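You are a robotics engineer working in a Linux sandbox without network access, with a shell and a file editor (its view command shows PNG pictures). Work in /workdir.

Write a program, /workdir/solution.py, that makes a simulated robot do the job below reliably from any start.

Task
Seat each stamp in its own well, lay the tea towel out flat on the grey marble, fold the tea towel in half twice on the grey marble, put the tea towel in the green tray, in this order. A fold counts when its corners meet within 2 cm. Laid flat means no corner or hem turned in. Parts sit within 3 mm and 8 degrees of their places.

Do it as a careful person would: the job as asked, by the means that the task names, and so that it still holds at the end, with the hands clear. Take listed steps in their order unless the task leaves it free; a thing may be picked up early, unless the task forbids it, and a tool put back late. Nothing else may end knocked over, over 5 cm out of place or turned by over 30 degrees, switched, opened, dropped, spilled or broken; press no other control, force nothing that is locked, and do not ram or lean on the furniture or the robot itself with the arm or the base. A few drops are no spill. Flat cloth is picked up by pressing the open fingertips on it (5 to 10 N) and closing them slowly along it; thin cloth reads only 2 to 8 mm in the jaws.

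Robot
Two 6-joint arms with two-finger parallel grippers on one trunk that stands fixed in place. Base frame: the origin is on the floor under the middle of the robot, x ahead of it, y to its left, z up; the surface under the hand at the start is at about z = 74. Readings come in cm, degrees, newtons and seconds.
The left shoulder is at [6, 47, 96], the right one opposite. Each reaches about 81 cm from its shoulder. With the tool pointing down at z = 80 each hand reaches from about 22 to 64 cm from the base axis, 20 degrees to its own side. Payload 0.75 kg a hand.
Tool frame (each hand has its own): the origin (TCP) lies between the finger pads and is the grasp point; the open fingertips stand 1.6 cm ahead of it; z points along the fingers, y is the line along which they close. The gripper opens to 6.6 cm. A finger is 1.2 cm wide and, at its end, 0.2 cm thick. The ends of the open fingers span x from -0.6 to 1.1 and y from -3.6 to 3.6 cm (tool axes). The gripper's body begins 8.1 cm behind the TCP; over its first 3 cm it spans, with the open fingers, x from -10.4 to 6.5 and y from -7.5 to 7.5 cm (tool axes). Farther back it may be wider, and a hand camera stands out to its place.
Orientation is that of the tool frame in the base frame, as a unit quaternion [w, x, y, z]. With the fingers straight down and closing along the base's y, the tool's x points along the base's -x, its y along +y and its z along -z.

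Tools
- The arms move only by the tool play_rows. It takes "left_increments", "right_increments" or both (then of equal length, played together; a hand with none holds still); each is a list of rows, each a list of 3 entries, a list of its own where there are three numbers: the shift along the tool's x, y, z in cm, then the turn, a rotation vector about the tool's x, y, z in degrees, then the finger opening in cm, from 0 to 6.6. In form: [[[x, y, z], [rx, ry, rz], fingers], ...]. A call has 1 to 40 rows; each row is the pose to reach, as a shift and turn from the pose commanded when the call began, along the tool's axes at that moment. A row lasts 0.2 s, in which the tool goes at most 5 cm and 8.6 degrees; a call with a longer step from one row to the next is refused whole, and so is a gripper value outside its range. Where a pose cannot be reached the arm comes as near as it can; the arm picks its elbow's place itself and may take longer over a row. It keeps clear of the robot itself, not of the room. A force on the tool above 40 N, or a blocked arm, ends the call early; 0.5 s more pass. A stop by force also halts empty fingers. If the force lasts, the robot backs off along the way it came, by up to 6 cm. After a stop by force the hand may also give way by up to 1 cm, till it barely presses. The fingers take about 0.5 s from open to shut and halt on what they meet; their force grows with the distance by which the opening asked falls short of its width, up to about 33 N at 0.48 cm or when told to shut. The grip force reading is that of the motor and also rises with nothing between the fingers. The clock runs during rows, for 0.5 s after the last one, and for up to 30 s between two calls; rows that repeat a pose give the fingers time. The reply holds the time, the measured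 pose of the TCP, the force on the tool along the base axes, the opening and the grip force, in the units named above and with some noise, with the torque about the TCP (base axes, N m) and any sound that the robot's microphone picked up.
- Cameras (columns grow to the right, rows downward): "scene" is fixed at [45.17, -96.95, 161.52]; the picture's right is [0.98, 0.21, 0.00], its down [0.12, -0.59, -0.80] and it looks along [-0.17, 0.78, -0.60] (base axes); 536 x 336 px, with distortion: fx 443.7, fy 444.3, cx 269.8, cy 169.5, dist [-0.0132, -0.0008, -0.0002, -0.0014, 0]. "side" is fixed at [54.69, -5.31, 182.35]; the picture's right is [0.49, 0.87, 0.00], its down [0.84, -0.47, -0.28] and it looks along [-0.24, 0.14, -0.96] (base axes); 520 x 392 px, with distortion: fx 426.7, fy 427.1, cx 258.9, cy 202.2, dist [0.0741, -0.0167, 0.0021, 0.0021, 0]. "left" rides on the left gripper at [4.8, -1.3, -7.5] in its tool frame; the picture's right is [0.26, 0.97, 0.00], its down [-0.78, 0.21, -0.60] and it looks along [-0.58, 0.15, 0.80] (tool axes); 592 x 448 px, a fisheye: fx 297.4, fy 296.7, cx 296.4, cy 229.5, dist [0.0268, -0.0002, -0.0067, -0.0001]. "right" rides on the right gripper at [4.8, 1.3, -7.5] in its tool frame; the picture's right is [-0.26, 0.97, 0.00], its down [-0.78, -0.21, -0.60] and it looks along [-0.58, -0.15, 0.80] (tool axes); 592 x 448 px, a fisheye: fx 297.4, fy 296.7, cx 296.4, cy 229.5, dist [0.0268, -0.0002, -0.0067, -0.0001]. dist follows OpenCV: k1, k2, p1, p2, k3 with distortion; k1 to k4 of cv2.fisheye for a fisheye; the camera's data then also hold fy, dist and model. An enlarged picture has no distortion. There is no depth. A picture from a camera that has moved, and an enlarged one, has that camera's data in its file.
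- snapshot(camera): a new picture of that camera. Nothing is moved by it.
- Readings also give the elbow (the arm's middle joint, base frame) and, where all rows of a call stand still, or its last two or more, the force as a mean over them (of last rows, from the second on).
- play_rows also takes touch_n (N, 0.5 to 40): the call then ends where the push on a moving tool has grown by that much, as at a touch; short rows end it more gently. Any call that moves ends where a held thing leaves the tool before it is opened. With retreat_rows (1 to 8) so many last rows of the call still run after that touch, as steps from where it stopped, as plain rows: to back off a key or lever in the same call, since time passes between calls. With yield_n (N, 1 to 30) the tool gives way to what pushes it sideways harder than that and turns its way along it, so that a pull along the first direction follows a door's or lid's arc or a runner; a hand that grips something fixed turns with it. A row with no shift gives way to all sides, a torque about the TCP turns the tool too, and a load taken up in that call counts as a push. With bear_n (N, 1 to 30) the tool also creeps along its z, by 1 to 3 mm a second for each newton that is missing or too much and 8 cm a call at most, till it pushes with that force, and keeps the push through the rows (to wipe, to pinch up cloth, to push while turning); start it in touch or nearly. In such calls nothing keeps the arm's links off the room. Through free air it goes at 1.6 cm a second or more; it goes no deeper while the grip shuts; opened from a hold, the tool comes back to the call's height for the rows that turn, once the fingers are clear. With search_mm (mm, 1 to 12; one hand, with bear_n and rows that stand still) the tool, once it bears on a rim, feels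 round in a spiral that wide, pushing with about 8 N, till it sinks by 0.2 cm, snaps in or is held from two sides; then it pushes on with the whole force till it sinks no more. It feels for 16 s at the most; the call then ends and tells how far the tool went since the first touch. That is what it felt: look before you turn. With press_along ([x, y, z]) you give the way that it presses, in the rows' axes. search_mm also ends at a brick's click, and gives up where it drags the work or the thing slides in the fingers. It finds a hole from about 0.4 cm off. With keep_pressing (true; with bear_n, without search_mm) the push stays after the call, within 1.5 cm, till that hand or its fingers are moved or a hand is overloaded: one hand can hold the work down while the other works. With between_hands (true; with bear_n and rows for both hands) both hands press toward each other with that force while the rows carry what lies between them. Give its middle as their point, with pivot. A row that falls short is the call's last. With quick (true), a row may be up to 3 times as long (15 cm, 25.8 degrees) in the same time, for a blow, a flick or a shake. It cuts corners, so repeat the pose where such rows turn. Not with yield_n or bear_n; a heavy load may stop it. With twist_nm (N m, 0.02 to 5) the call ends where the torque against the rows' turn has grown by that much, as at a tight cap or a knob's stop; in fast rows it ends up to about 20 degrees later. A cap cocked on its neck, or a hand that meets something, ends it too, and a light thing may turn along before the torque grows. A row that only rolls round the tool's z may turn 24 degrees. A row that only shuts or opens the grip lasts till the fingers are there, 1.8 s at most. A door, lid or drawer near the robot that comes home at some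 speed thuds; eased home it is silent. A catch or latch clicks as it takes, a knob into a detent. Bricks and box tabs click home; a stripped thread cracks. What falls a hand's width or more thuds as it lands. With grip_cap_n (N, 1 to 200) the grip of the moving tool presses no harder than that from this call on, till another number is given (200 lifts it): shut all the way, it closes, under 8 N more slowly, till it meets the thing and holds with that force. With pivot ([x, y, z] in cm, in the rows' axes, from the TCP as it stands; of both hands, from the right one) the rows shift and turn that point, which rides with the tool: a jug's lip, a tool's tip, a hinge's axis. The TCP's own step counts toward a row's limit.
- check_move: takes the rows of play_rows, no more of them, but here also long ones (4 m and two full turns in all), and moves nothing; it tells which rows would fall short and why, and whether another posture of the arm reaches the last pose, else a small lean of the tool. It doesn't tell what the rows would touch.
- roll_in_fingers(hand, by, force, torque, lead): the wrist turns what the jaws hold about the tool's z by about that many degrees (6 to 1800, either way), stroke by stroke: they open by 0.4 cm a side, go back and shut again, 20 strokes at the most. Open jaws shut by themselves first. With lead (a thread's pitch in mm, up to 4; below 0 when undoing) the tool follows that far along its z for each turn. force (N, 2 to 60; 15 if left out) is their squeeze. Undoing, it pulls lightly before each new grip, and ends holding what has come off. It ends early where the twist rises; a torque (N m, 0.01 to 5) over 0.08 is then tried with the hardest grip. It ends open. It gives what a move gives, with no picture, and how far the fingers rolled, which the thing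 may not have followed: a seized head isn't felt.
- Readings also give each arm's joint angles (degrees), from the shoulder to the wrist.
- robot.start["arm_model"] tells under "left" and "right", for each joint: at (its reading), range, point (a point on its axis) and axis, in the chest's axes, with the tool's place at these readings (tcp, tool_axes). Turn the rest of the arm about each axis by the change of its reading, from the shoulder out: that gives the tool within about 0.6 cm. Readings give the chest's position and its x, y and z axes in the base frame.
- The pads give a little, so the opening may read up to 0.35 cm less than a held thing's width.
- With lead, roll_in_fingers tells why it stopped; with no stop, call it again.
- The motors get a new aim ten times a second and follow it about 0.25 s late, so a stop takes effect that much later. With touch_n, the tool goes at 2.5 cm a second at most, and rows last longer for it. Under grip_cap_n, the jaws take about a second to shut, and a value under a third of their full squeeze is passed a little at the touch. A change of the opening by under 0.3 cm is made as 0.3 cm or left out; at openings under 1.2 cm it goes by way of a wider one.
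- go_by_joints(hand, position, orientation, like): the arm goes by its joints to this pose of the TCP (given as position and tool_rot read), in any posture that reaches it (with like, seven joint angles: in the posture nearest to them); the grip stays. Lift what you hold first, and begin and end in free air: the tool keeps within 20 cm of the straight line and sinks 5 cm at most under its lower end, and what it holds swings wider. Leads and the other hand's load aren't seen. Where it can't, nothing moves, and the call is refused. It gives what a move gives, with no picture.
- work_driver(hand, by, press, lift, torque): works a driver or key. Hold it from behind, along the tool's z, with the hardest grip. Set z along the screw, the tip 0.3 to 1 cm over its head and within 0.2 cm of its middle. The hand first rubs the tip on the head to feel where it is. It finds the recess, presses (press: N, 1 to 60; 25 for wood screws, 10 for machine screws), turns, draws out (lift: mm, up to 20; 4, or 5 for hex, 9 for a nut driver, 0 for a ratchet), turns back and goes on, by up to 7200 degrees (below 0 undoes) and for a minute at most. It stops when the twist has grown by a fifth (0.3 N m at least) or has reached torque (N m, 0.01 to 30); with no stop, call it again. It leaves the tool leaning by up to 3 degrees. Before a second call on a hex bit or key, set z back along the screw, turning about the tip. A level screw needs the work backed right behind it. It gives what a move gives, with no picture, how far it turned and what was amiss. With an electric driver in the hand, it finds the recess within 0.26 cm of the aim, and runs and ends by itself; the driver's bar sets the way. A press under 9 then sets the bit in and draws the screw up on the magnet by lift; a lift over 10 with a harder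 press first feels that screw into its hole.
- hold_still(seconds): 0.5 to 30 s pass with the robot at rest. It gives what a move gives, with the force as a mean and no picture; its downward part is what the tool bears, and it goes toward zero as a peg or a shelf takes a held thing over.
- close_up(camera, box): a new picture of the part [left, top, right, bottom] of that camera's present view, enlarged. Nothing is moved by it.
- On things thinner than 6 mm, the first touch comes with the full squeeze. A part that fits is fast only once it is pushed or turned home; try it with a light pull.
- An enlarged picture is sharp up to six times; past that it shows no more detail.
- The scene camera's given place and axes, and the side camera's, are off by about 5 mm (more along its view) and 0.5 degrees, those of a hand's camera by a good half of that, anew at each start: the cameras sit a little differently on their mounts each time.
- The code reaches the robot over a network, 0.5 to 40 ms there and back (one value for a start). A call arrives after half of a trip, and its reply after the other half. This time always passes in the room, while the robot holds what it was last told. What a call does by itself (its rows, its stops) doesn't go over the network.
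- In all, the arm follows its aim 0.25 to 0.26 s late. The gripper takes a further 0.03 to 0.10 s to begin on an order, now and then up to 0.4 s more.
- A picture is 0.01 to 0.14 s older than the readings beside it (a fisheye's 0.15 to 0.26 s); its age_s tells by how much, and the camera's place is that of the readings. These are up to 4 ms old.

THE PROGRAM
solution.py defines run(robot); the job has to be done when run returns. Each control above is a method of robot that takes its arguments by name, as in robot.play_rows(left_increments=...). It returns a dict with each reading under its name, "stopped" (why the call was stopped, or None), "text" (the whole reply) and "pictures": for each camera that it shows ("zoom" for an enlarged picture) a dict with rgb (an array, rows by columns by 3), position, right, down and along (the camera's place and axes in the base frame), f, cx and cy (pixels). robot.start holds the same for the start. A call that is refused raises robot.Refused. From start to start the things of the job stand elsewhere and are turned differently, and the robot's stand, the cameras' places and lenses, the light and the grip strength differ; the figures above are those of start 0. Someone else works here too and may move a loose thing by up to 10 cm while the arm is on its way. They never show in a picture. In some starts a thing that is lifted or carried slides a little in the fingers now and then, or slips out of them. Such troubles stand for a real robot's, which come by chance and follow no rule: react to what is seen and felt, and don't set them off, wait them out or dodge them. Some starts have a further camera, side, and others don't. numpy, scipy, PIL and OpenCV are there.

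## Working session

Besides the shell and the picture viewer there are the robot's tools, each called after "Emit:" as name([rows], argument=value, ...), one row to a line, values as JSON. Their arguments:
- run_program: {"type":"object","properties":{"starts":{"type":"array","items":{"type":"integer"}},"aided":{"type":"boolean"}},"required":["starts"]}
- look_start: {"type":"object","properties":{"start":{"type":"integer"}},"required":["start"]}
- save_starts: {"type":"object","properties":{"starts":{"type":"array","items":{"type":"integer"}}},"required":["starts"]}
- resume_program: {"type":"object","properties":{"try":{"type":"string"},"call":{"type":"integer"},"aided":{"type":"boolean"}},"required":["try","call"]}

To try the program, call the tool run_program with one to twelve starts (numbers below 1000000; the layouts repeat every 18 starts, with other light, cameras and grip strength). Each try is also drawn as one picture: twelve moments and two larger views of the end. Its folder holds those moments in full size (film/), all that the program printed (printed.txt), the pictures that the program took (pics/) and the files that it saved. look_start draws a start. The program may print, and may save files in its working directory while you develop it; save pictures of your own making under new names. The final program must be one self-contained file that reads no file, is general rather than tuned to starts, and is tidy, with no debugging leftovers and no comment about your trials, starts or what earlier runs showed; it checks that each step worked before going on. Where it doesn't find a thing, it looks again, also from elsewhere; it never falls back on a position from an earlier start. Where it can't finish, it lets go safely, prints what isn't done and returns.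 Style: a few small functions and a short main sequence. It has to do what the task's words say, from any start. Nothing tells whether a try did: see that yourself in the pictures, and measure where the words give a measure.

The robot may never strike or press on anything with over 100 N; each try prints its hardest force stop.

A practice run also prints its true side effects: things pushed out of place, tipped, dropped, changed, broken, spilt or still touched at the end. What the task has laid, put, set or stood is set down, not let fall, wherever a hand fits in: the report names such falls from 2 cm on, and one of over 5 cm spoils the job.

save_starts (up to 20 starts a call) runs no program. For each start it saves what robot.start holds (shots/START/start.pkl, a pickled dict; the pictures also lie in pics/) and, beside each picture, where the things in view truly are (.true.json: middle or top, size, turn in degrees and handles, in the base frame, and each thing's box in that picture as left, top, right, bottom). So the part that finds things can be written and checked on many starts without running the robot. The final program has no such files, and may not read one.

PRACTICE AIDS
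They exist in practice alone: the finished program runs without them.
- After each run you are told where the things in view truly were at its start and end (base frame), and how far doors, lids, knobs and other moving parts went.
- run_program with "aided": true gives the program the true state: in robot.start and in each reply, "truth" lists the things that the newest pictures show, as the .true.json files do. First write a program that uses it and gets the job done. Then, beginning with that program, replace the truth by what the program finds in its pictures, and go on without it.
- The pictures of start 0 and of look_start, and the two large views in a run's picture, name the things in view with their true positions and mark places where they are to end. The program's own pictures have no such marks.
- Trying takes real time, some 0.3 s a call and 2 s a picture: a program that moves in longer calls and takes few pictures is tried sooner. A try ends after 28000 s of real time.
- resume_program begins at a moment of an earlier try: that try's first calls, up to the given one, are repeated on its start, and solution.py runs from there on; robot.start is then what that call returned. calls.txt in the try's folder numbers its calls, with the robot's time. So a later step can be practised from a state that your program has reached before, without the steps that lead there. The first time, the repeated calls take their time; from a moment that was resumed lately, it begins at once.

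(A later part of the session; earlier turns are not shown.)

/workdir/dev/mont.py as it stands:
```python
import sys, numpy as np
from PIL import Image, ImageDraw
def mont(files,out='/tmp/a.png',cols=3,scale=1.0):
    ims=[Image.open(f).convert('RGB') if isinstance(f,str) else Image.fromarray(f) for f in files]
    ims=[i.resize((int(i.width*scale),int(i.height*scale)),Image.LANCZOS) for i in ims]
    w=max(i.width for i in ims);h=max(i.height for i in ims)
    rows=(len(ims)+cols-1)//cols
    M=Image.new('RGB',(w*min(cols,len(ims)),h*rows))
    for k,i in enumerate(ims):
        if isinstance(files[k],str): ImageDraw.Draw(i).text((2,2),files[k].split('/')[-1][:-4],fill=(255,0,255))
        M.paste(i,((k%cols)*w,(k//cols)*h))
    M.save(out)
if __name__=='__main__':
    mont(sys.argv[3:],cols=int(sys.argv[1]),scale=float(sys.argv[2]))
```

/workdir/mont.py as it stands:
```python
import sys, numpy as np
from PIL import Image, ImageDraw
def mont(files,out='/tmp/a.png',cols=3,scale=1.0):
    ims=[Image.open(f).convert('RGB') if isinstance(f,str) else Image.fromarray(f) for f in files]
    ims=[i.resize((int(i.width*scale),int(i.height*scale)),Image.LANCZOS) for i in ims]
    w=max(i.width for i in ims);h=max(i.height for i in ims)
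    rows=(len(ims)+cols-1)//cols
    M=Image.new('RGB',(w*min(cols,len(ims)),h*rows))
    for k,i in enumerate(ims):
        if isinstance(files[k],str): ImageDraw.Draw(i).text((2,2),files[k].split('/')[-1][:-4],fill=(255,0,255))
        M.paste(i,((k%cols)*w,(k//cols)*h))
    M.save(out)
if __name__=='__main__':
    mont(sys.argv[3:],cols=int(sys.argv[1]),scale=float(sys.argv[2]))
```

```bash
cd /workdir; cat runs/030_start13/log.txt | head -80; ls runs/030_start13 runs/030_start13/dbg runs/030_start13/pics; cat solution.py
```

```text
resumed /workdir/runs/022_start13/cp_trail.pkl
0.833445698021499 [37.37  7.07] [0. 1.] [-1.  0.]
16
[96.1s/177s] pinched right at [36.7   8.72 76.02] off [0. 0. 0.] F[-2.9, -3.9, 10.6] gap 0.87 q[ 59  65  40   9  61 -35]
[97.7s/184s] up right at [36.86  8.59 81.08] off [ 0.15 -0.13  0.06] F[-2.6, -3.5, -6.3] gap 0.25 q[ 58  61  39   9  66 -34]
   towel  [[42.1, 18.1, 106.3], [37.6, 6.8, 80.5], [26.5, 10.2, 74.1], [39.3, 15.3, 89.4]] 0.13 top 106.7
[102.1s/197s] both left at [ 30.22  26.99 113.84] off [ 0.22 -0.01 -0.16] F[1.5, -0.8, -5.7] gap 0.3 q[ 40  -7  83   0 104 -50] right at [ 29.96  -4.95 113.54] off [-0.04  0.05 -0.46] F[-7.9, -14.6, -10.6] gap 0.25 q[ 60  29  33   0 112 -30]
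   towel  [[30.6, 25.9, 112.0], [30.6, -6.7, 113.3], [29.3, -7.4, 93.0], [34.3, 22.3, 97.3]] 0.16 top 113.5
33.5 true 33.4 [0.3, 0.25] [8.5, -7.6, 7.6] [-4.1, -7.4, -5.1] 33.928896239046736
35.0 true 34.9 [0.3, 0.25] [7.5, -6.8, 7.7] [-4.6, -7.4, -4.9] 35.520275899829386
36.5 true 36.34 [0.3, 0.25] [8.0, -6.8, 6.3] [-4.4, -5.9, -4.0] 37.01958940885218
38.0 true 37.73 [0.3, 0.25] [8.6, -6.5, 5.1] [-3.3, -6.3, -3.6] 38.21321760857099
39.5 true 39.41 [0.18, 0.25] [8.0, -5.2, 4.5] [-3.4, -6.1, -4.1] 40.6002463046716
41.0 true 40.46 [0.18, 0.25] [8.5, -10.1, 6.0] [-4.2, -3.3, -3.7] 41.700479613548815
42.5 true 41.12 [0.18, 0.23] [8.1, -14.0, 6.9] [-5.6, -1.3, -6.4] 42.40200466959081
   towel  [[30.5, 36.2, 113.2], [30.1, -6.2, 113.1], [25.0, -5.6, 93.5], [30.1, 31.6, 82.4]] 0.12 top 113.2
CHECKPOINT taut call 78 time 109.6
   towel z [[30.7, 32.5, 113.2], [30.5, -6.8, 113.4], [26.4, -6.8, 93.6], [29.0, 29.2, 82.1]] 0.14 top 113.4
   towel x [[30.7, 32.6, 113.2], [30.6, -6.7, 113.1], [27.0, -8.6, 93.5], [27.8, 29.4, 82.1]] 0.14 top 113.2
   towel x3 [[30.8, 32.4, 113.4], [30.5, -6.8, 113.2], [26.9, -8.2, 93.4], [28.9, 29.5, 82.1]] 0.14 top 113.4
[133.6s/323s] laid left at [53.38 33.12 76.75] off [ 0.38 -0.    0.55] F[-13.1, 1.9, 8.4] gap 0.21 q[ 16  42  83   0  54 -74] right at [53.1  -6.63 76.73] off [0.1  0.37 0.53] F[4.6, 3.5, 7.3] gap 0.23 q[ 41  63  43   0  63 -50]
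   towel  [[53.9, 32.6, 76.4], [53.7, -8.5, 76.6], [37.8, -12.9, 75.8], [24.7, 28.3, 74.1]] 0.74 top 76.8
   towel  [[54.7, 34.4, 76.0], [54.8, -8.4, 75.4], [37.6, -12.8, 75.1], [24.8, 28.3, 74.1]] 0.78 top 76.4
CHECKPOINT laid call 94 time 144.4
runs/030_start13:
calls.txt
cp_laid.pkl
cp_taut.pkl
dbg
film
film.png
log.txt
pics
printed.txt
solution.py

runs/030_start13/dbg:
001_T.jpg
002_laid.jpg
002_laid.pkl
003_T.jpg

runs/030_start13/pics:
077_zoom.json
077_zoom.png
094_scene.json
094_scene.png
100_scene.json
100_scene.png
104_scene.json
104_scene.png
108_scene.json
108_scene.png
115_zoom.json
115_zoom.png
import sys; sys.path.insert(0,'/workdir/dev')
from dbg import *
def P(h,p,yaw=None): return (p,upright(h,p,yaw),None)
def run(robot):
    a,cp=begin(robot); yc=cp['yc']
    h='right'; c=corners(a)[1]
    T=Towel(view_from_above(a,h,c,92,0,around(c,12,1)),c-12,c+12); F=T.corners(); save('T',draw_towel(T,F,corners(a)))
    s,p,l,w=min(F,key=lambda f:norm(f[1]-c[:2])); print(s,p,l,w)
    spot=p+1.7*l+0.8*w; turn,lean=pinch_turn(h,spot,bearing(w)); print(lean)
    pinch(a,h,spot,turn); show(a,'pinched',h)
    a.shift(h,vec(0,0,5)); show(a,'up',h); towel(a); a.recover_aim(h)
    if min(a.gap(h) for h in HANDS)<0.05: return
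    x=30
    a.follow({'left':[P('left',vec(x,yc+12,114),-90)],'right':[P('right',vec(x,yc-20,114),90)]},step=2); show(a,'both','left','right'); towel(a)
    for span in np.arange(33.5,48,1.5):
        a.follow({'left':[P('left',vec(x,yc-20+span,114),-90)]}); now=norm(a.pose('left')[0]-a.pose('right')[0])
        print(span,'true',now.round(2),[a.gap(h) for h in HANDS],a.read['left_force'],a.read['right_force'],norm(corners(a)[0]-corners(a)[1]))
        if span-now>1.3: break
    towel(a); a.robot.snapshot(camera='scene')
    span=min(now-1,42); a.follow({'left':[P('left',vec(x,yc-20+span-2,114),-90)]}); checkpoint(a,'taut',yc=yc)
    for name,d,n in (('z',vec(0,0,4),1),('x',vec(4,0,0),2),('x3',vec(4,0,0),3)):
        g={h:a.goal(h)[0] for h in HANDS}
        a.follow({h:[(g[h]+d*k*n,None,None) for k in (1,0,1,0,1,0)] for h in HANDS},step=4.3); a.wait(1.5); towel(a,name); a.robot.snapshot(camera='scene')
    a.follow({'left':[P('left',vec(21,yc-22+span,107),-90),P('left',vec(51,yc-22+span,78),-90),P('left',vec(53,yc-22+span,76.2),-90)],'right':[P('right',vec(21,yc-22,107),90),P('right',vec(51,yc-22,78),90),P('right',vec(53,yc-22,76.2),90)]},step=2)
    show(a,'laid','left','right'); towel(a)
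    a.follow({h:[(None,None,3),(a.goal(h)[0]+[0,0,8],None,None),(None,None,OPEN)] for h in HANDS},step=2)
    a.park('right')
    area=np.array([[x,yc+y,74] for x in (21,61) for y in (-26,0,26)],float)
    pic=overlook(a,area); shot(a,'laid',pic); towel(a)
    T=Towel(pic,area[0]-2,area[-1]+2); F=T.corners(); save('T',draw_towel(T,F,corners(a)))
    checkpoint(a,'laid',yc=yc)
```

```bash
cd /workdir; cat dev/src/a_core.py
```

```text
"""Seat the biscuit stamps, then spread, fold and put away the tea towel.

Lengths are in cm, angles in degrees, and places in the robot's base frame.
"""
import itertools

import cv2
import numpy as np
from scipy import ndimage
from scipy.optimize import least_squares, minimize
from scipy.spatial.transform import Rotation as Rot

TABLE = 74.0
HANDS = ("left", "right")
OTHER = {"left": "right", "right": "left"}
SIGN = {"left": -1, "right": 1}
SHOULDER = {"left": np.array([6.0, 47, 96]), "right": np.array([6.0, -47, 96])}
UPPER_ARM, FOREARM, HAND, CRANK = 30.58, 30.0, 19.97, 11.25
LIMITS = np.array([[-175, 175], [-104, 70], [CRANK + 12, 178], [-175, 175], [-105, 126], [-175, 175]])
FINGERTIP = 1.65
OPEN = 6.6


class Trouble(Exception):
    """A step did not work out."""


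# ---------------------------------------------------------------- geometry

def vec(*values):
    return np.array(values, float)


def unit(v):
    return np.asarray(v, float) / max(np.linalg.norm(v), 1e-9)


def norm(v):
    return np.linalg.norm(v, axis=-1)


def wrap(angle, period=360):
    return (angle + period / 2) % period - period / 2


def bearing(v):
    return np.degrees(np.arctan2(v[1], v[0]))


def way(angle):
    return vec(np.cos(np.radians(angle)), np.sin(np.radians(angle)))


def at(point, z):
    return vec(point[0], point[1], z)


def rz(angle):
    return Rot.from_rotvec([0, 0, np.radians(angle)])


def ry(angle):
    return Rot.from_rotvec([0, np.radians(angle), 0])


def tool(yaw, lean=0, toward=None):
    """Fingers down with the camera looking along yaw, then tipped by lean to point toward a bearing."""
    toward = yaw if toward is None else toward
    return rz(toward) * ry(-lean) * rz(yaw - toward) * ry(180)


def heading(hand, point):
    return bearing(np.asarray(point)[:2] - SHOULDER[hand][:2])


def forward(hand, q):
    """Pose of the tool for six joint angles."""
    s = SIGN[hand]
    base = rz(s * q[0])
    fore = base * ry(q[1] + q[2])
    turn = fore * rz(s * q[3]) * ry(q[4]) * rz(s * q[5])
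    elbow = SHOULDER[hand] + (base * ry(q[1] + CRANK)).apply([0, 0, UPPER_ARM])
    return elbow + fore.apply([0, 0, FOREARM]) + turn.apply([0, 0, HAND]), turn


def inverse(hand, point, turn, near=None):
    """Joint angles for a pose of the tool, with the wrist as near to a given posture as it can be."""
    s = SIGN[hand]
    wrist = point - turn.apply([0, 0, HAND]) - SHOULDER[hand]
    span, swing = norm(wrist), bearing(wrist)
    tip = np.degrees(np.arctan2(norm(wrist[:2]), wrist[2]))
    inner, outer = (np.degrees(np.arccos(np.clip((a * a + span * span - b * b) / (2 * a * span), -1, 1)))
                    for a, b in ((UPPER_ARM, FOREARM), (FOREARM, UPPER_ARM)))
    rest = (rz(swing) * ry(tip + outer)).inv() * turn
    along = rest.apply([0, 0, 1])
    roll, bend = bearing(along), np.degrees(np.arccos(np.clip(along[2], -1, 1)))
    postures = []
    for r, b in ((roll, bend), (wrap(roll + 180), -bend)):
        spin = bearing(((rz(r) * ry(b)).inv() * rest).apply([1, 0, 0]))
        postures.append(vec(s * swing, tip - inner - CRANK, inner + outer + CRANK, s * r, b, s * spin))
    return min(postures, key=lambda q: abs(q[3]) if near is None else np.abs(q - near)[3:].sum())


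def room(hand, point, turn):
    """How many degrees the tightest joint has left at this pose."""
    q = inverse(hand, point, turn)
    return min((q - LIMITS[:, 0]).min(), (LIMITS[:, 1] - q).min())


def upright(hand, point, yaw=None, least=0):
    """The most upright turn of the tool with which the hand reaches the point."""
    toward = heading(hand, point)
    turns = [tool(toward if yaw is None else yaw, lean, toward) for lean in np.arange(least, 120, 2)]
    return next((turn for turn in turns if room(hand, point, turn) >= 5), turns[0])


def droop(q, sense):
    """How far short of their commands friction and weight leave joints that last moved in this sense."""
    levers = np.sin(np.radians([q[1] + CRANK, q[1] + q[2], q[1] + q[2] + q[4]]))
    rising = vec(-0.16, 0.7 * levers[0] - 0.2, -0.15, -0.06, -0.15, -0.22)
    falling = vec(0.16, 0.25 + levers @ [1.65, 1.2, 0.3], 0.75, 0.06, 0.3, 0.22)
    return (rising + falling + sense * (rising - falling)) / 2


# ---------------------------------------------------------------- the robot

class Arms:
    """The robot, driven by the true poses of its tools rather than by the motors' readings."""

    def __init__(self, robot):
        self.robot, self.read = robot, dict(robot.start)
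        self.error = {h: np.zeros(12) for h in HANDS}
        self.grip = {h: OPEN for h in HANDS}
        self.sense = {h: np.zeros(6) for h in HANDS}
        self.sent, self.aim, self.moving = {}, {}, False
        for hand in HANDS:
            self.forget_aim(hand)

    def motor_pose(self, hand):
        w, x, y, z = self.read[hand + "_tool_rot"]
        return vec(*self.read[hand + "_position"]), Rot.from_quat([x, y, z, w])

    def motor_joints(self, hand):
        return inverse(hand, *self.motor_pose(hand), np.delete(self.read[hand + "_joint angles"], 2))

    def joints(self, hand):
        return self.motor_joints(hand) + self.error[hand][:6]

    def pose(self, hand):
        return forward(hand, self.joints(hand))

    def goal(self, hand):
        return forward(hand, self.aim[hand])

    def gap(self, hand):
        return self.read[hand + "_finger_gap"]

    def forget_aim(self, hand):
        """The robot has dropped its command for the place where the hand now is."""
        self.sent[hand], self.aim[hand] = self.motor_joints(hand), self.joints(hand)

    def recover_aim(self, hand):
        """Tell the robot's present command from where the hand hangs after a move through free air."""
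        self.aim[hand] = self.joints(hand)
        self.sent[hand] = self.motor_joints(hand) - droop(self.aim[hand], self.sense[hand])

    def call(self, control, **arguments):
        reply = getattr(self.robot, control)(**arguments)
        self.read.update(reply)
        self.moving = control != "hold_still"
        return reply

    def wait(self, seconds=0.5):
        self.call("hold_still", seconds=seconds)

    def command(self, hand, q, before):
        """Motor angles that bring the joints from before to q."""
        change = q - before
        self.sense[hand] = np.where(np.abs(change) > 0.02, np.sign(change), self.sense[hand])
        return q - self.error[hand][:6] - droop(q, self.sense[hand])

    def send(self, rows, **options):
        """Play rows of motor angles and opening. False if the robot stopped early."""
        table = {h: np.vstack([np.r_[self.sent[h], self.grip[h]], rows[h]]) for h in rows}
        parts = 1
        for hand, t in table.items():
            poses = [forward(hand, q) for q in t]
            parts = np.maximum(parts, [max(norm(b[0] - a[0]) / 4.4, np.degrees((a[1].inv() * b[1]).magnitude()) / 7.6)
                                       for a, b in zip(poses, poses[1:])])
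        ticks = np.r_[0, np.cumsum(np.ceil(parts))]
        for first in np.arange(0, ticks[-1], 40):
            now = np.arange(first + 1, min(first + 40, ticks[-1]) + 1)
            increments = {}
            for hand, t in table.items():
                origin, axes = forward(hand, self.sent[hand])
                increments[hand + "_increments"] = played = []
                for row in np.transpose([np.interp(now, ticks, column) for column in t.T]):
                    point, turn = forward(hand, row)
                    played.append([axes.inv().apply(point - origin).tolist(),
                                   np.degrees((axes.inv() * turn).as_rotvec()).tolist(), float(np.clip(row[6], 0, OPEN))])
                self.sent[hand], self.grip[hand] = row[:6], row[6]
            reply = self.call("play_rows", **increments, **options)
            cut = bool(reply["stopped"]) or "out of reach" in reply["text"]
            if cut or "bear_n" in options:
                for hand in rows:
                    self.forget_aim(hand)
            if cut:
                return False
        return True

    def follow(self, paths, step=2.5, **options):
        """Take the hands together along straight lines through (point, turn, opening); None keeps a value."""
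        last = {h: (*self.goal(h), self.grip[h]) for h in paths}
        rows = {h: [] for h in paths}
        for stage in zip(*paths.values()):
            ends = {h: [old if new is None else new for new, old in zip(stop, last[h])] for h, stop in zip(paths, stage)}
            swings = {h: (last[h][1].inv() * ends[h][1]).as_rotvec() for h in paths}
            count = int(np.ceil(max(max(norm(ends[h][0] - last[h][0]) / step, np.degrees(norm(swings[h])) / 7, 0.5)
                                    for h in paths)))
            for hand, share in itertools.product(paths, np.arange(1, count + 1) / count):
                (p0, turn, g0), (p1, _, g1) = last[hand], ends[hand]
                q = inverse(hand, p0 + share * (p1 - p0), turn * Rot.from_rotvec(share * swings[hand]), self.aim[hand])
                rows[hand].append(np.r_[self.command(hand, q, self.aim[hand]), g0 + share * (g1 - g0)])
                self.aim[hand] = q
            last = ends
        return self.send(rows, **options)

    def move(self, hand, point=None, turn=None, grip=None, **options):
        return self.follow({hand: [(point, turn, grip)]}, **options)

    def shift(self, hand, by, **options):
        return self.move(hand, self.goal(hand)[0] + by, **options)

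    def fingers(self, hand, *openings, **options):
        return self.send({hand: [np.r_[self.sent[hand], g] for g in openings]}, **options)

    def jump(self, hand, point, turn):
        """Go through free air by the joints, which also changes the arm's posture where needed."""
        q = inverse(hand, point, turn)
        motors = self.command(hand, q, self.joints(hand))
        position, axes = forward(hand, motors)
        reply = self.call("go_by_joints", hand=hand, position=position.tolist(),
                          orientation=np.roll(axes.as_quat(), 1).tolist(), like=np.insert(motors, 2, 0).tolist())
        self.sent[hand], self.aim[hand] = motors, q
        if reply["stopped"]:
            self.forget_aim(hand)
        return not reply["stopped"]

    def sink(self, hand, point, give=0.55):
        """Go down to a point in stages. False if the hand is held up on the way."""
        start = self.goal(hand)[0]
        stages = max(1, int(np.ceil(norm(point - start) / 1.8)))
        for share in np.arange(1, stages + 1) / stages:
            if not self.move(hand, start + share * (point - start), step=0.7) or self.pose(hand)[0][2] > self.goal(hand)[0][2] + give:
                return False
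        return True

    def lower_onto(self, hand, point, turn, within=0.05, tries=3):
        """Come down to a point from just above it, anew and corrected until the hand is really there."""
        aim, back = point, at(0.6 * way(heading(hand, point) + 135), 1.6)
        for _ in range(tries):
            if not self.follow({hand: [(aim + back, turn, None), (aim + back / 3, None, None), (aim, None, None)]}, step=0.9):
                return False
            miss = point - self.pose(hand)[0]
            if norm(miss * [1, 1, 0.2]) < within:
                break
            aim = aim + 0.8 * miss
        return True

    def park(self, hand):
        point = vec(26, -58 * SIGN[hand], 104)
        self.jump(hand, point, upright(hand, point))

    def look(self, hand, around=None):
        """A picture from a hand's camera, with its true place; enlarged to the given points, if any."""
        if self.moving:
            self.wait()
        if around is None:
            picture = self.robot.snapshot(camera=hand)["pictures"][hand]
        else:
            spots = project(self.camera(hand), around)
            size = vec(*self.robot.start["pictures"][hand]["rgb"].shape[1::-1])
            box = np.r_[np.clip(spots.min(0), 0, size - 40), np.clip(spots.max(0), 40, size)]
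            picture = self.robot.close_up(camera=hand, box=box.tolist())["pictures"]["zoom"]
        return corrected(dict(picture, rgb=brightened(picture["rgb"])), hand, self.motor_joints(hand), self.error[hand])

    def camera(self, hand):
        """Where the hand's camera now is, without taking a picture."""
        first = Arms(self.robot).motor_pose(hand)
        picture = carried(self.robot.start["pictures"][hand], first, self.motor_pose(hand))
        return corrected(picture, hand, self.motor_joints(hand), self.error[hand])


# ---------------------------------------------------------------- cameras

def brightened(rgb):
    """The picture as it is, or smoothed and scaled up if the camera gave it far too little light."""
    level = np.percentile(rgb, 75)
    return rgb if level > 70 else np.uint8(np.minimum(cv2.GaussianBlur(np.float32(rgb), (0, 0), 1) * 160 / max(level, 1), 255))


def carried(camera, old, new):
    """The camera after the frame that it rides on has gone from one pose to another."""
    turn = new[1] * old[1].inv()
    axes = {name: turn.apply(vec(*camera[name])) for name in ("right", "down", "along")}
    return dict(camera, position=new[0] + turn.apply(camera["position"] - old[0]), **axes)


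def corrected(camera, hand, q, error):
    """A hand camera's true place, given the errors of the six joints and of its mount."""
    point, turn = forward(hand, q + error[:6])
    true = point + turn.apply(error[6:9]), turn * Rot.from_rotvec(np.radians(error[9:]))
    return carried(camera, forward(hand, q), true)


def project(camera, points):
    """Pixels at which points show."""
    offset = np.asarray(points, float) - camera["position"]
    x, y, z = (offset @ camera[name] for name in ("right", "down", "along"))
    k = camera.get("dist")
    if camera.get("model") == "fisheye":
        r = np.hypot(x, y) + 1e-9
        t = np.minimum(np.arctan2(r, z), 1.4)
        bent = t * np.polyval([*k[::-1], 1], t * t) / r
        u, v = x * bent, y * bent
    else:
        u, v = x / np.maximum(z, 1e-3), y / np.maximum(z, 1e-3)
        if k is not None:
            r2 = np.minimum(u * u + v * v, 1)
            g = np.polyval([k[4], k[1], k[0], 1], r2)
            u, v = u * g + 2 * k[2] * u * v + k[3] * (r2 + 2 * u * u), v * g + k[2] * (r2 + 2 * v * v) + 2 * k[3] * u * v
    return np.stack([camera["f"] * u + camera["cx"], camera.get("fy", camera["f"]) * v + camera["cy"]], -1)


def grid(low, high, z, scale):
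    """Points of a level plane: rows run along x and columns along y, scale to the cm."""
    x, y = np.meshgrid(np.arange(low[0], high[0], 1 / scale), np.arange(low[1], high[1], 1 / scale), indexing="ij")
    return np.dstack([x, y, np.full_like(x, z)])


def redraw(camera, points):
    """The colours that the picture shows at a grid of points; black outside of it."""
    spots = project(camera, points).astype(np.float32)
    return cv2.remap(np.asarray(camera["rgb"]), spots[..., 0], spots[..., 1], cv2.INTER_LINEAR)


def blueness(rgb):
    return np.log((rgb[..., 2] + 8.0) / (rgb[..., 0] + 8.0))


# ---------------------------------------------------------------- calibration

CALIBRATION_VIEWS = [(32, 4, 93, 0, 0), (42, 10, 94, 85, 0), (50, 5, 96, 0, 30),
                     (44, 9, 90, -85, 10), (36, 12, 101, 40, 0), (46, 0, 92, -40, 20)]


def table_marks(picture):
    """Distinct spots in the grain of the worktop: their places and their looks."""
    centre = picture["position"]
    points = grid(centre - 30, centre + 30, TABLE, 8)
    rgb = redraw(picture, points)
    grey = np.log(rgb.mean(2, dtype=np.float32) + 10)
    grain = np.uint8(np.clip(128 + 700 * (cv2.GaussianBlur(grey, (0, 0), 1) - cv2.GaussianBlur(grey, (0, 0), 10)), 0, 255))
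    plain = (rgb.min(2) > 40) & (np.abs(blueness(rgb)) < 0.7) & (norm((points - centre)[..., :2]) < 1.7 * (centre[2] - TABLE))
    sift = cv2.SIFT_create(1500, contrastThreshold=0.015)
    found = sift.detect(grain, cv2.erode(np.uint8(plain), np.ones((13, 13))))
    marks, looks = sift.compute(grain, [cv2.KeyPoint(*spot, size, 0, 0, octave)
                                        for spot, size, octave in {(m.pt, m.size, m.octave) for m in found}])
    return points[0, 0] + np.reshape([[m.pt[1] / 8, m.pt[0] / 8, 0] for m in marks], (-1, 3)), looks


def same_marks(first, second):
    """Places of the marks that two pictures share."""
    (here, a), (there, b) = first, second
    if min(len(here), len(there)) < 5:
        return here[:0], there[:0]
    unlike = (a * a).sum(1)[:, None] + (b * b).sum(1) - 2 * a @ b.T
    unlike[norm(here[:, None] - there) > 7] = 1e9
    best, two = unlike.argmin(1), np.partition(unlike, 1, axis=1)
    sure = (two[:, 0] < 0.55 * two[:, 1]) & (two[:, 1] < 1e9) & (unlike.argmin(0)[best] == np.arange(len(best)))
    return here[sure], there[best[sure]]


def fit_errors(views):
    """Joint and mount errors of both arms that make all views agree, and how many marks then do."""
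    pairs = [(i, j, *same_marks(views[i][3], views[j][3])) for i, j in itertools.combinations(range(len(views)), 2)]
    spread = np.tile([1.5, 1, 1, 4, 2, 4] + [0.3] * 6, 2)

    def misses(errors):
        seen = [(picture, corrected(picture, hand, q, errors.reshape(2, 12)[HANDS.index(hand)])) for hand, q, picture, _ in views]
        turns = [np.linalg.solve(*([c["right"], c["down"], c["along"]] for c in pair)) for pair in seen]

        def on_table(i, marks):
            rays, eye = (marks - seen[i][0]["position"]) @ turns[i], seen[i][1]["position"]
            return eye[:2] + rays[:, :2] * (TABLE - eye[2]) / rays[:, 2:]
        return np.vstack([on_table(i, a) - on_table(j, b) for i, j, a, b in pairs])

    errors = np.zeros(24)
    for tolerance in (3, 1.5, 0.7, 0.3, 0.15, 0.1, 0.1):
        trust = 1 / np.sqrt(1 + (norm(misses(errors)) / tolerance) ** 2)[:, None]
        errors = least_squares(lambda e: np.r_[(trust * misses(e)).ravel(), 0.3 * e / spread], errors, max_nfev=3).x
    return errors.reshape(2, 12), int((norm(misses(errors)) < 0.25).sum())


def calibrate(arms):
    """Learn how the tools truly stand, from views of the worktop in varied postures."""
    views = []
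    arms.park("right")
    for extra in (0, 8):
        for hand in HANDS:
            for x, y, z, spin, lean in CALIBRATION_VIEWS:
                point = vec(x, -SIGN[hand] * (y + extra) + 8, z + extra / 2)
                arms.jump(hand, point, upright(hand, point, heading(hand, point) + spin, lean))
                picture = arms.look(hand)
                views.append((hand, arms.motor_joints(hand), picture, table_marks(picture)))
            arms.park(hand)
        errors, agreeing = fit_errors(views)
        if agreeing > 300:
            arms.error = dict(zip(HANDS, errors))
            for hand in HANDS:
                arms.aim[hand] = arms.joints(hand)
            return [corrected(picture, hand, q, arms.error[hand]) for hand, q, picture, _ in views]
    raise Trouble("the hand cameras could not be calibrated")
```

```bash
cd /workdir; cat dev/src/d_clothsee.py dev/src/e_cloth.py dev/dbg.py
```

```text
# ---------------------------------------------------------------- seeing the towel

LENGTH, WIDTH, BLUE_STRIPE, WHITE_STRIPE = 44.0, 28.0, 3.2, 1.2
SCALE = 6


def disc(radius):
    return cv2.getStructuringElement(cv2.MORPH_ELLIPSE, (2 * round(radius * SCALE) + 1,) * 2)


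def largest(mask):
    parts, count = ndimage.label(mask)
    return parts == 1 + np.argmax(np.bincount(parts.ravel(), minlength=2)[1:])


class Towel:
    """The towel as a picture shows it on the worktop, between two corners of a box."""

    def __init__(self, picture, low, high):
        self.points = grid(low, high, TABLE + 0.1, SCALE)
        self.rgb = cv2.GaussianBlur(redraw(picture, self.points), (0, 0), 0.7)
        level = np.log(self.rgb + np.float32(8))
        tint = np.minimum(level[..., 2] - level[..., 0], 3 * (level[..., 2] - level[..., 1]))
        grey = np.abs(tint) < 0.25
        tint -= np.median(tint[grey & (self.rgb.min(2) > 40)])
        blue = ndimage.binary_opening((tint > 0.25) & (level[..., 1] > level[..., 0]) & (self.rgb.max(2) > 25), disc(0.3))
        self.shape = ndimage.binary_fill_holes(largest(cv2.morphologyEx(np.uint8(blue), cv2.MORPH_CLOSE, disc(1.5))))
        self.blue = blue & self.shape
        self.tint = tint

    def corners(self):
        """Score, place and the ways along the long and the short side, for what looks most like its corners."""
        u, v = np.meshgrid(np.arange(-2.9, 7, 0.4), np.arange(-1.9, 4, 0.4), indexing="ij")
        inside = (u > 0) & (v > 0)
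        stripe = inside & (u % (BLUE_STRIPE + WHITE_STRIPE) < BLUE_STRIPE)
        weights = np.exp(-np.hypot(u, v) / 4)
        weights = np.select([stripe, inside], [weights / weights[stripe].sum(), -0.3 * weights / weights[inside & ~stripe].sum()],
                            -1.5 * weights / weights[~inside].sum())
        edge = max(cv2.findContours(np.uint8(self.shape), cv2.RETR_EXTERNAL, cv2.CHAIN_APPROX_NONE)[0], key=len)[::2, 0, ::-1]
        blue, tried = np.pad(np.float32(self.blue), 9 * SCALE), []
        for angle, side in itertools.product(range(0, 360, 6), (90, -90)):
            offsets = SCALE * (u.reshape(-1, 1) * way(angle) + v.reshape(-1, 1) * way(angle + side) + 9)
            rows, columns = np.moveaxis(edge[:, None] + np.int32(np.round(offsets)), 2, 0)
            tried.append((blue[rows, columns] @ weights.ravel(), angle, side))
        scores, places, found = np.array([t[0] for t in tried]), self.points[edge[:, 0], edge[:, 1], :2], []
        while scores.max() > 0 and len(found) < 8:
            turn, spot = np.unravel_index(scores.argmax(), scores.shape)
            found.append((scores.max(), places[spot], way(tried[turn][1]), way(sum(tried[turn][1:]))))
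            scores[:, norm(places - places[spot]) < 5] = 0
        return found
# ---------------------------------------------------------------- handling cloth

TIPS = vec(0.25, 0, FINGERTIP)


def in_clear_view(arms, hand, pose, points):
    """Whether the hand's camera, with the tool at this pose, has the points before its fingers."""
    camera = carried(arms.camera(hand), arms.pose(hand), pose)
    tips = project(camera, pose[0] + pose[1].apply([[1.1, -3.3, FINGERTIP], [1.1, 3.3, FINGERTIP]]))
    spots = project(camera, points)
    return spots[:, 1].min() > 0 and np.all(spots[:, 1] < np.polyval(np.polyfit(*tips.T, 1), spots[:, 0]))


def overlook(arms, points):
    """A picture of these points by the left hand, from as low and as nearly overhead as will show them all."""
    hand, centre = "left", points.mean(0)
    for height, back in itertools.product(range(93, 130, 6), range(0, 30, 2)):
        place = vec(centre[0] - back, centre[1] + (height - 93) / 2.5, height)
        turn = upright(hand, place, -15)
        if in_clear_view(arms, hand, (place, turn), points):
            break
    arms.jump(hand, place, turn)
    return arms.look(hand, points)


def pinch_turn(hand, spot, across):
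    """The most upright turn with both fingertips level and closing along a bearing, and its lean."""
    toward = heading(hand, spot)
    for lean in range(0, 45, 2):
        turn = tool(toward + wrap(across + 90 - toward, 180), lean)
        if room(hand, at(spot, TABLE) - turn.apply(TIPS), turn) >= 4:
            return turn, lean
    return None, 90


def pinch(arms, hand, spot, turn, width=3.2, height=TABLE):
    """Press the open fingertips on the cloth and close them along it."""
    point = at(spot, height + 0.8) - turn.apply(TIPS)
    arms.follow({hand: [(point + [0, 0, 5], turn, width), (point, None, None)]}, step=1.5)
    down = turn.inv().apply([0, 0, -1]).tolist()
    arms.fingers(hand, *[width] * 6, bear_n=6, press_along=down)
    arms.fingers(hand, width * 2 / 3, width / 3, 0, 0, bear_n=6, press_along=down)
"""dev helpers: logging arms, state save/restore for resume"""
import sys,time,pickle,os,glob
sys.path.insert(0,'/workdir/dev')
import main
from main import *
np.set_printoptions(precision=2,suppress=True,linewidth=200)
T0=time.time()
_call=Arms.call
def call(self,control,**k):
    r=_call(self,control,**k)
    extra=[l for l in r['text'].split('\n') if l and not l.startswith(('time','left_','right_','chest','left joints','right joints','stops so'))]
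    if extra: print('   note:',r['time'],control,extra)
    return r
Arms.call=call
def show(a,tag,*hs):
    print(f"[{a.read['time']:.1f}s/{time.time()-T0:.0f}s] {tag}",*[f"{h} at {a.pose(h)[0]} off {a.pose(h)[0]-a.goal(h)[0]} F{a.read[h+'_force']} gap {a.gap(h)} q{a.joints(h).round().astype(int)}" for h in hs])
def thing(src,name):
    for t in (src.read if isinstance(src,Arms) else src).get('truth') or []:
        if t['name']==name: return t
def keep(name,obj): pickle.dump(obj,open(name+'.pkl','wb'))
def load(run,name): return pickle.load(open(glob.glob(f'/workdir/runs/{run}*/{name}.pkl')[0],'rb'))
def quiet():
    sys.stdout=open('log.txt','w',buffering=1)
def draw(pic,solids,pose,spots=None):
    im=np.array(pic['rgb']).copy()
    if spots is not None:
        for u,v in spots.astype(int): im[v,u]=(0,255,255)
    for s in solids:
        c=project(pic,placed(s,pose)); cv2.polylines(im,[np.int32(cv2.convexHull(np.float32(c))*16)],True,(0,0,0),1,cv2.LINE_AA,4)
    return im
NPIC=[0]
def save(tag,im):
    os.makedirs('dbg',exist_ok=True); NPIC[0]+=1; cv2.imwrite(f'dbg/{NPIC[0]:03d}_{tag}.jpg',np.ascontiguousarray(im[...,::-1])); return NPIC[0]
def short(v):
    if isinstance(v,np.ndarray): return str(v) if v.size<25 else f'array{v.shape}'
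    if isinstance(v,(tuple,list)): return '('+', '.join(short(x) for x in v[:8])+')'
    if isinstance(v,Rot): return 'R'
    if isinstance(v,dict): return 'pic' if 'rgb' in v else '{'+', '.join(f'{k}:{short(x)}' for k,x in v.items())+'}'
    if isinstance(v,Arms): return ''
    if isinstance(v,float): return f'{v:.2f}'
    return str(v)
ARMS=[None]
def trace(*names):
    for n in names:
        def wrapf(f,n):
            def g(*a,**k):
                if a and isinstance(a[0],Arms): ARMS[0]=a[0]
                try: r=f(*a,**k)
                except Trouble as e:
                    print(f'[{ARMS[0].read["time"]:.0f}s] {n} raised',e); raise
                A=ARMS[0]
                print(f'[{A.read["time"] if A else 0:.0f}s/{time.time()-T0:.0f}] {n}{short([x for x in a if isinstance(x,str)])} ->',short(r)); return r
            return g
        setattr(main,n,wrapf(getattr(main,n),n))
def watch_fits():
    _fo=main.fit_outline
    def fo(picture,solids,spots,g,f):
        r=_fo(picture,solids,spots,g,f); n=save('fit',draw(picture,solids,r[0],spots)); keep(f'dbg/{n:03d}',(picture,g,f)); print('     fit',n,r[0],round(r[1],2),'moved',r[0]-g[0]); return r
    main.fit_outline=fo

def watch_moves():
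    _lo=Arms.lower_onto
    def lo(s,h,p,R,**k):
        r=_lo(s,h,p,R,**k); print('     lower_onto miss',s.pose(h)[0]-p,s.gap(h)); return r
    Arms.lower_onto=lo
    _ph=main.press_home
    def ph(a,seat,turn):
        r=_ph(a,seat,turn); print('     press_home',r,a.pose('right')[0]-seat,a.read['right_force']); return r
    main.press_home=ph

# ---- checkpoints for resume_program
def ncalls():
    return NC[0]
NC=[0]
class Counting:
    def __init__(s,robot): s._r=robot; s.start=robot.start; s.Refused=robot.Refused
    def __getattr__(s,n):
        f=getattr(s._r,n)
        def g(**k):
            NC[0]+=1; r=f(**k); LAST[0]=r; return r
        return g
LAST=[None]
def checkpoint(a,tag,**extra):
    a.wait(); st={k:v for k,v in a.__dict__.items() if k!='robot'}
    keep('cp_'+tag,dict(state=st,start=a.robot.start,n=NC[0],extra=extra)); print('CHECKPOINT',tag,'call',NC[0],'time',a.read['time'])
def begin(robot):
    """Arms, and the extras of the checkpoint if this is a resumed run"""
    quiet(); r=Counting(robot)
    if robot.start['time']<0.01: a=Arms(r); ARMS[0]=a; return a,None
    for f in sorted(glob.glob('/workdir/runs/*/cp_*.pkl')):
        c=pickle.load(open(f,'rb')); rd=c['state']['read']
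        if abs(rd['time']-robot.start['time'])<0.3 and norm(vec(*rd['left_position'])-robot.start['left_position'])<0.3 and norm(vec(*rd['right_position'])-robot.start['right_position'])<0.3:
            r.start=c['start']; a=Arms(r); a.__dict__.update(c['state']); a.read.update(robot.start); NC[0]=c['n']; ARMS[0]=a; print('resumed',f); return a,dict(c['extra'],tag=f.split('cp_')[1][:-4])
    raise SystemExit('no checkpoint')
def corners(a):
    t=thing(a,'tea towel'); return None if t is None else np.array(t['own_corners'])
def towel(a,tag=''):
    t=thing(a,'tea towel'); print('   towel',tag,*((t['own_corners'],t['lies_open'],'top',t['top_z']) if t else ['unseen']))
def shot(a,tag,pic):
    n=save(tag,pic['rgb']); keep(f'dbg/{n:03d}_{tag}',dict(pic=pic,towel=thing(a,'tea towel'),truth=a.read.get('truth')))
_look=Arms.look
def look(s,*x,**k):
    p=_look(s,*x,**k)
    if LAST[0] and LAST[0].get('truth'): s.read['truth']=LAST[0]['truth']
    return p
Arms.look=look
def draw_towel(T,C=None,true=None):
    im=T.rgb.copy(); px=lambda p:tuple(np.int32((np.asarray(p)[:2]-T.points[0,0,:2])[::-1]*SCALE).tolist())
    cv2.drawContours(im,cv2.findContours(np.uint8(T.shape),cv2.RETR_EXTERNAL,cv2.CHAIN_APPROX_NONE)[0],-1,(255,255,0),1)
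    for s,c,l,w in C or []:
        if s<0.45: continue
        cv2.line(im,px(c),px(c+5*l),(255,0,0),2); cv2.line(im,px(c),px(c+2.5*w),(0,255,0),2); cv2.putText(im,'%d'%(100*s),px(c-2*l-2*w),0,0.45,(0,0,0),1,cv2.LINE_AA)
    for i,c in enumerate([] if true is None else true): cv2.circle(im,px(c),3,(255,0,255),-1)
    return im
def tray(a,tag=''):
    t=thing(a,'green tray'); print('   tray',tag,t and {k:v for k,v in t.items() if k not in('name','box','size')})
```

```bash
cd /workdir; python3 dev/mont.py 2 1.4 runs/030_start13/pics/094_scene.png runs/030_start13/pics/100_scene.png runs/030_start13/pics/104_scene.png runs/030_start13/pics/108_scene.png; cp /tmp/a.png /tmp/b.png; python3 dev/mont.py 2 1.5 runs/030_start13/dbg/002_laid.jpg runs/030_start13/dbg/003_T.jpg
```

```text
(no output)
```

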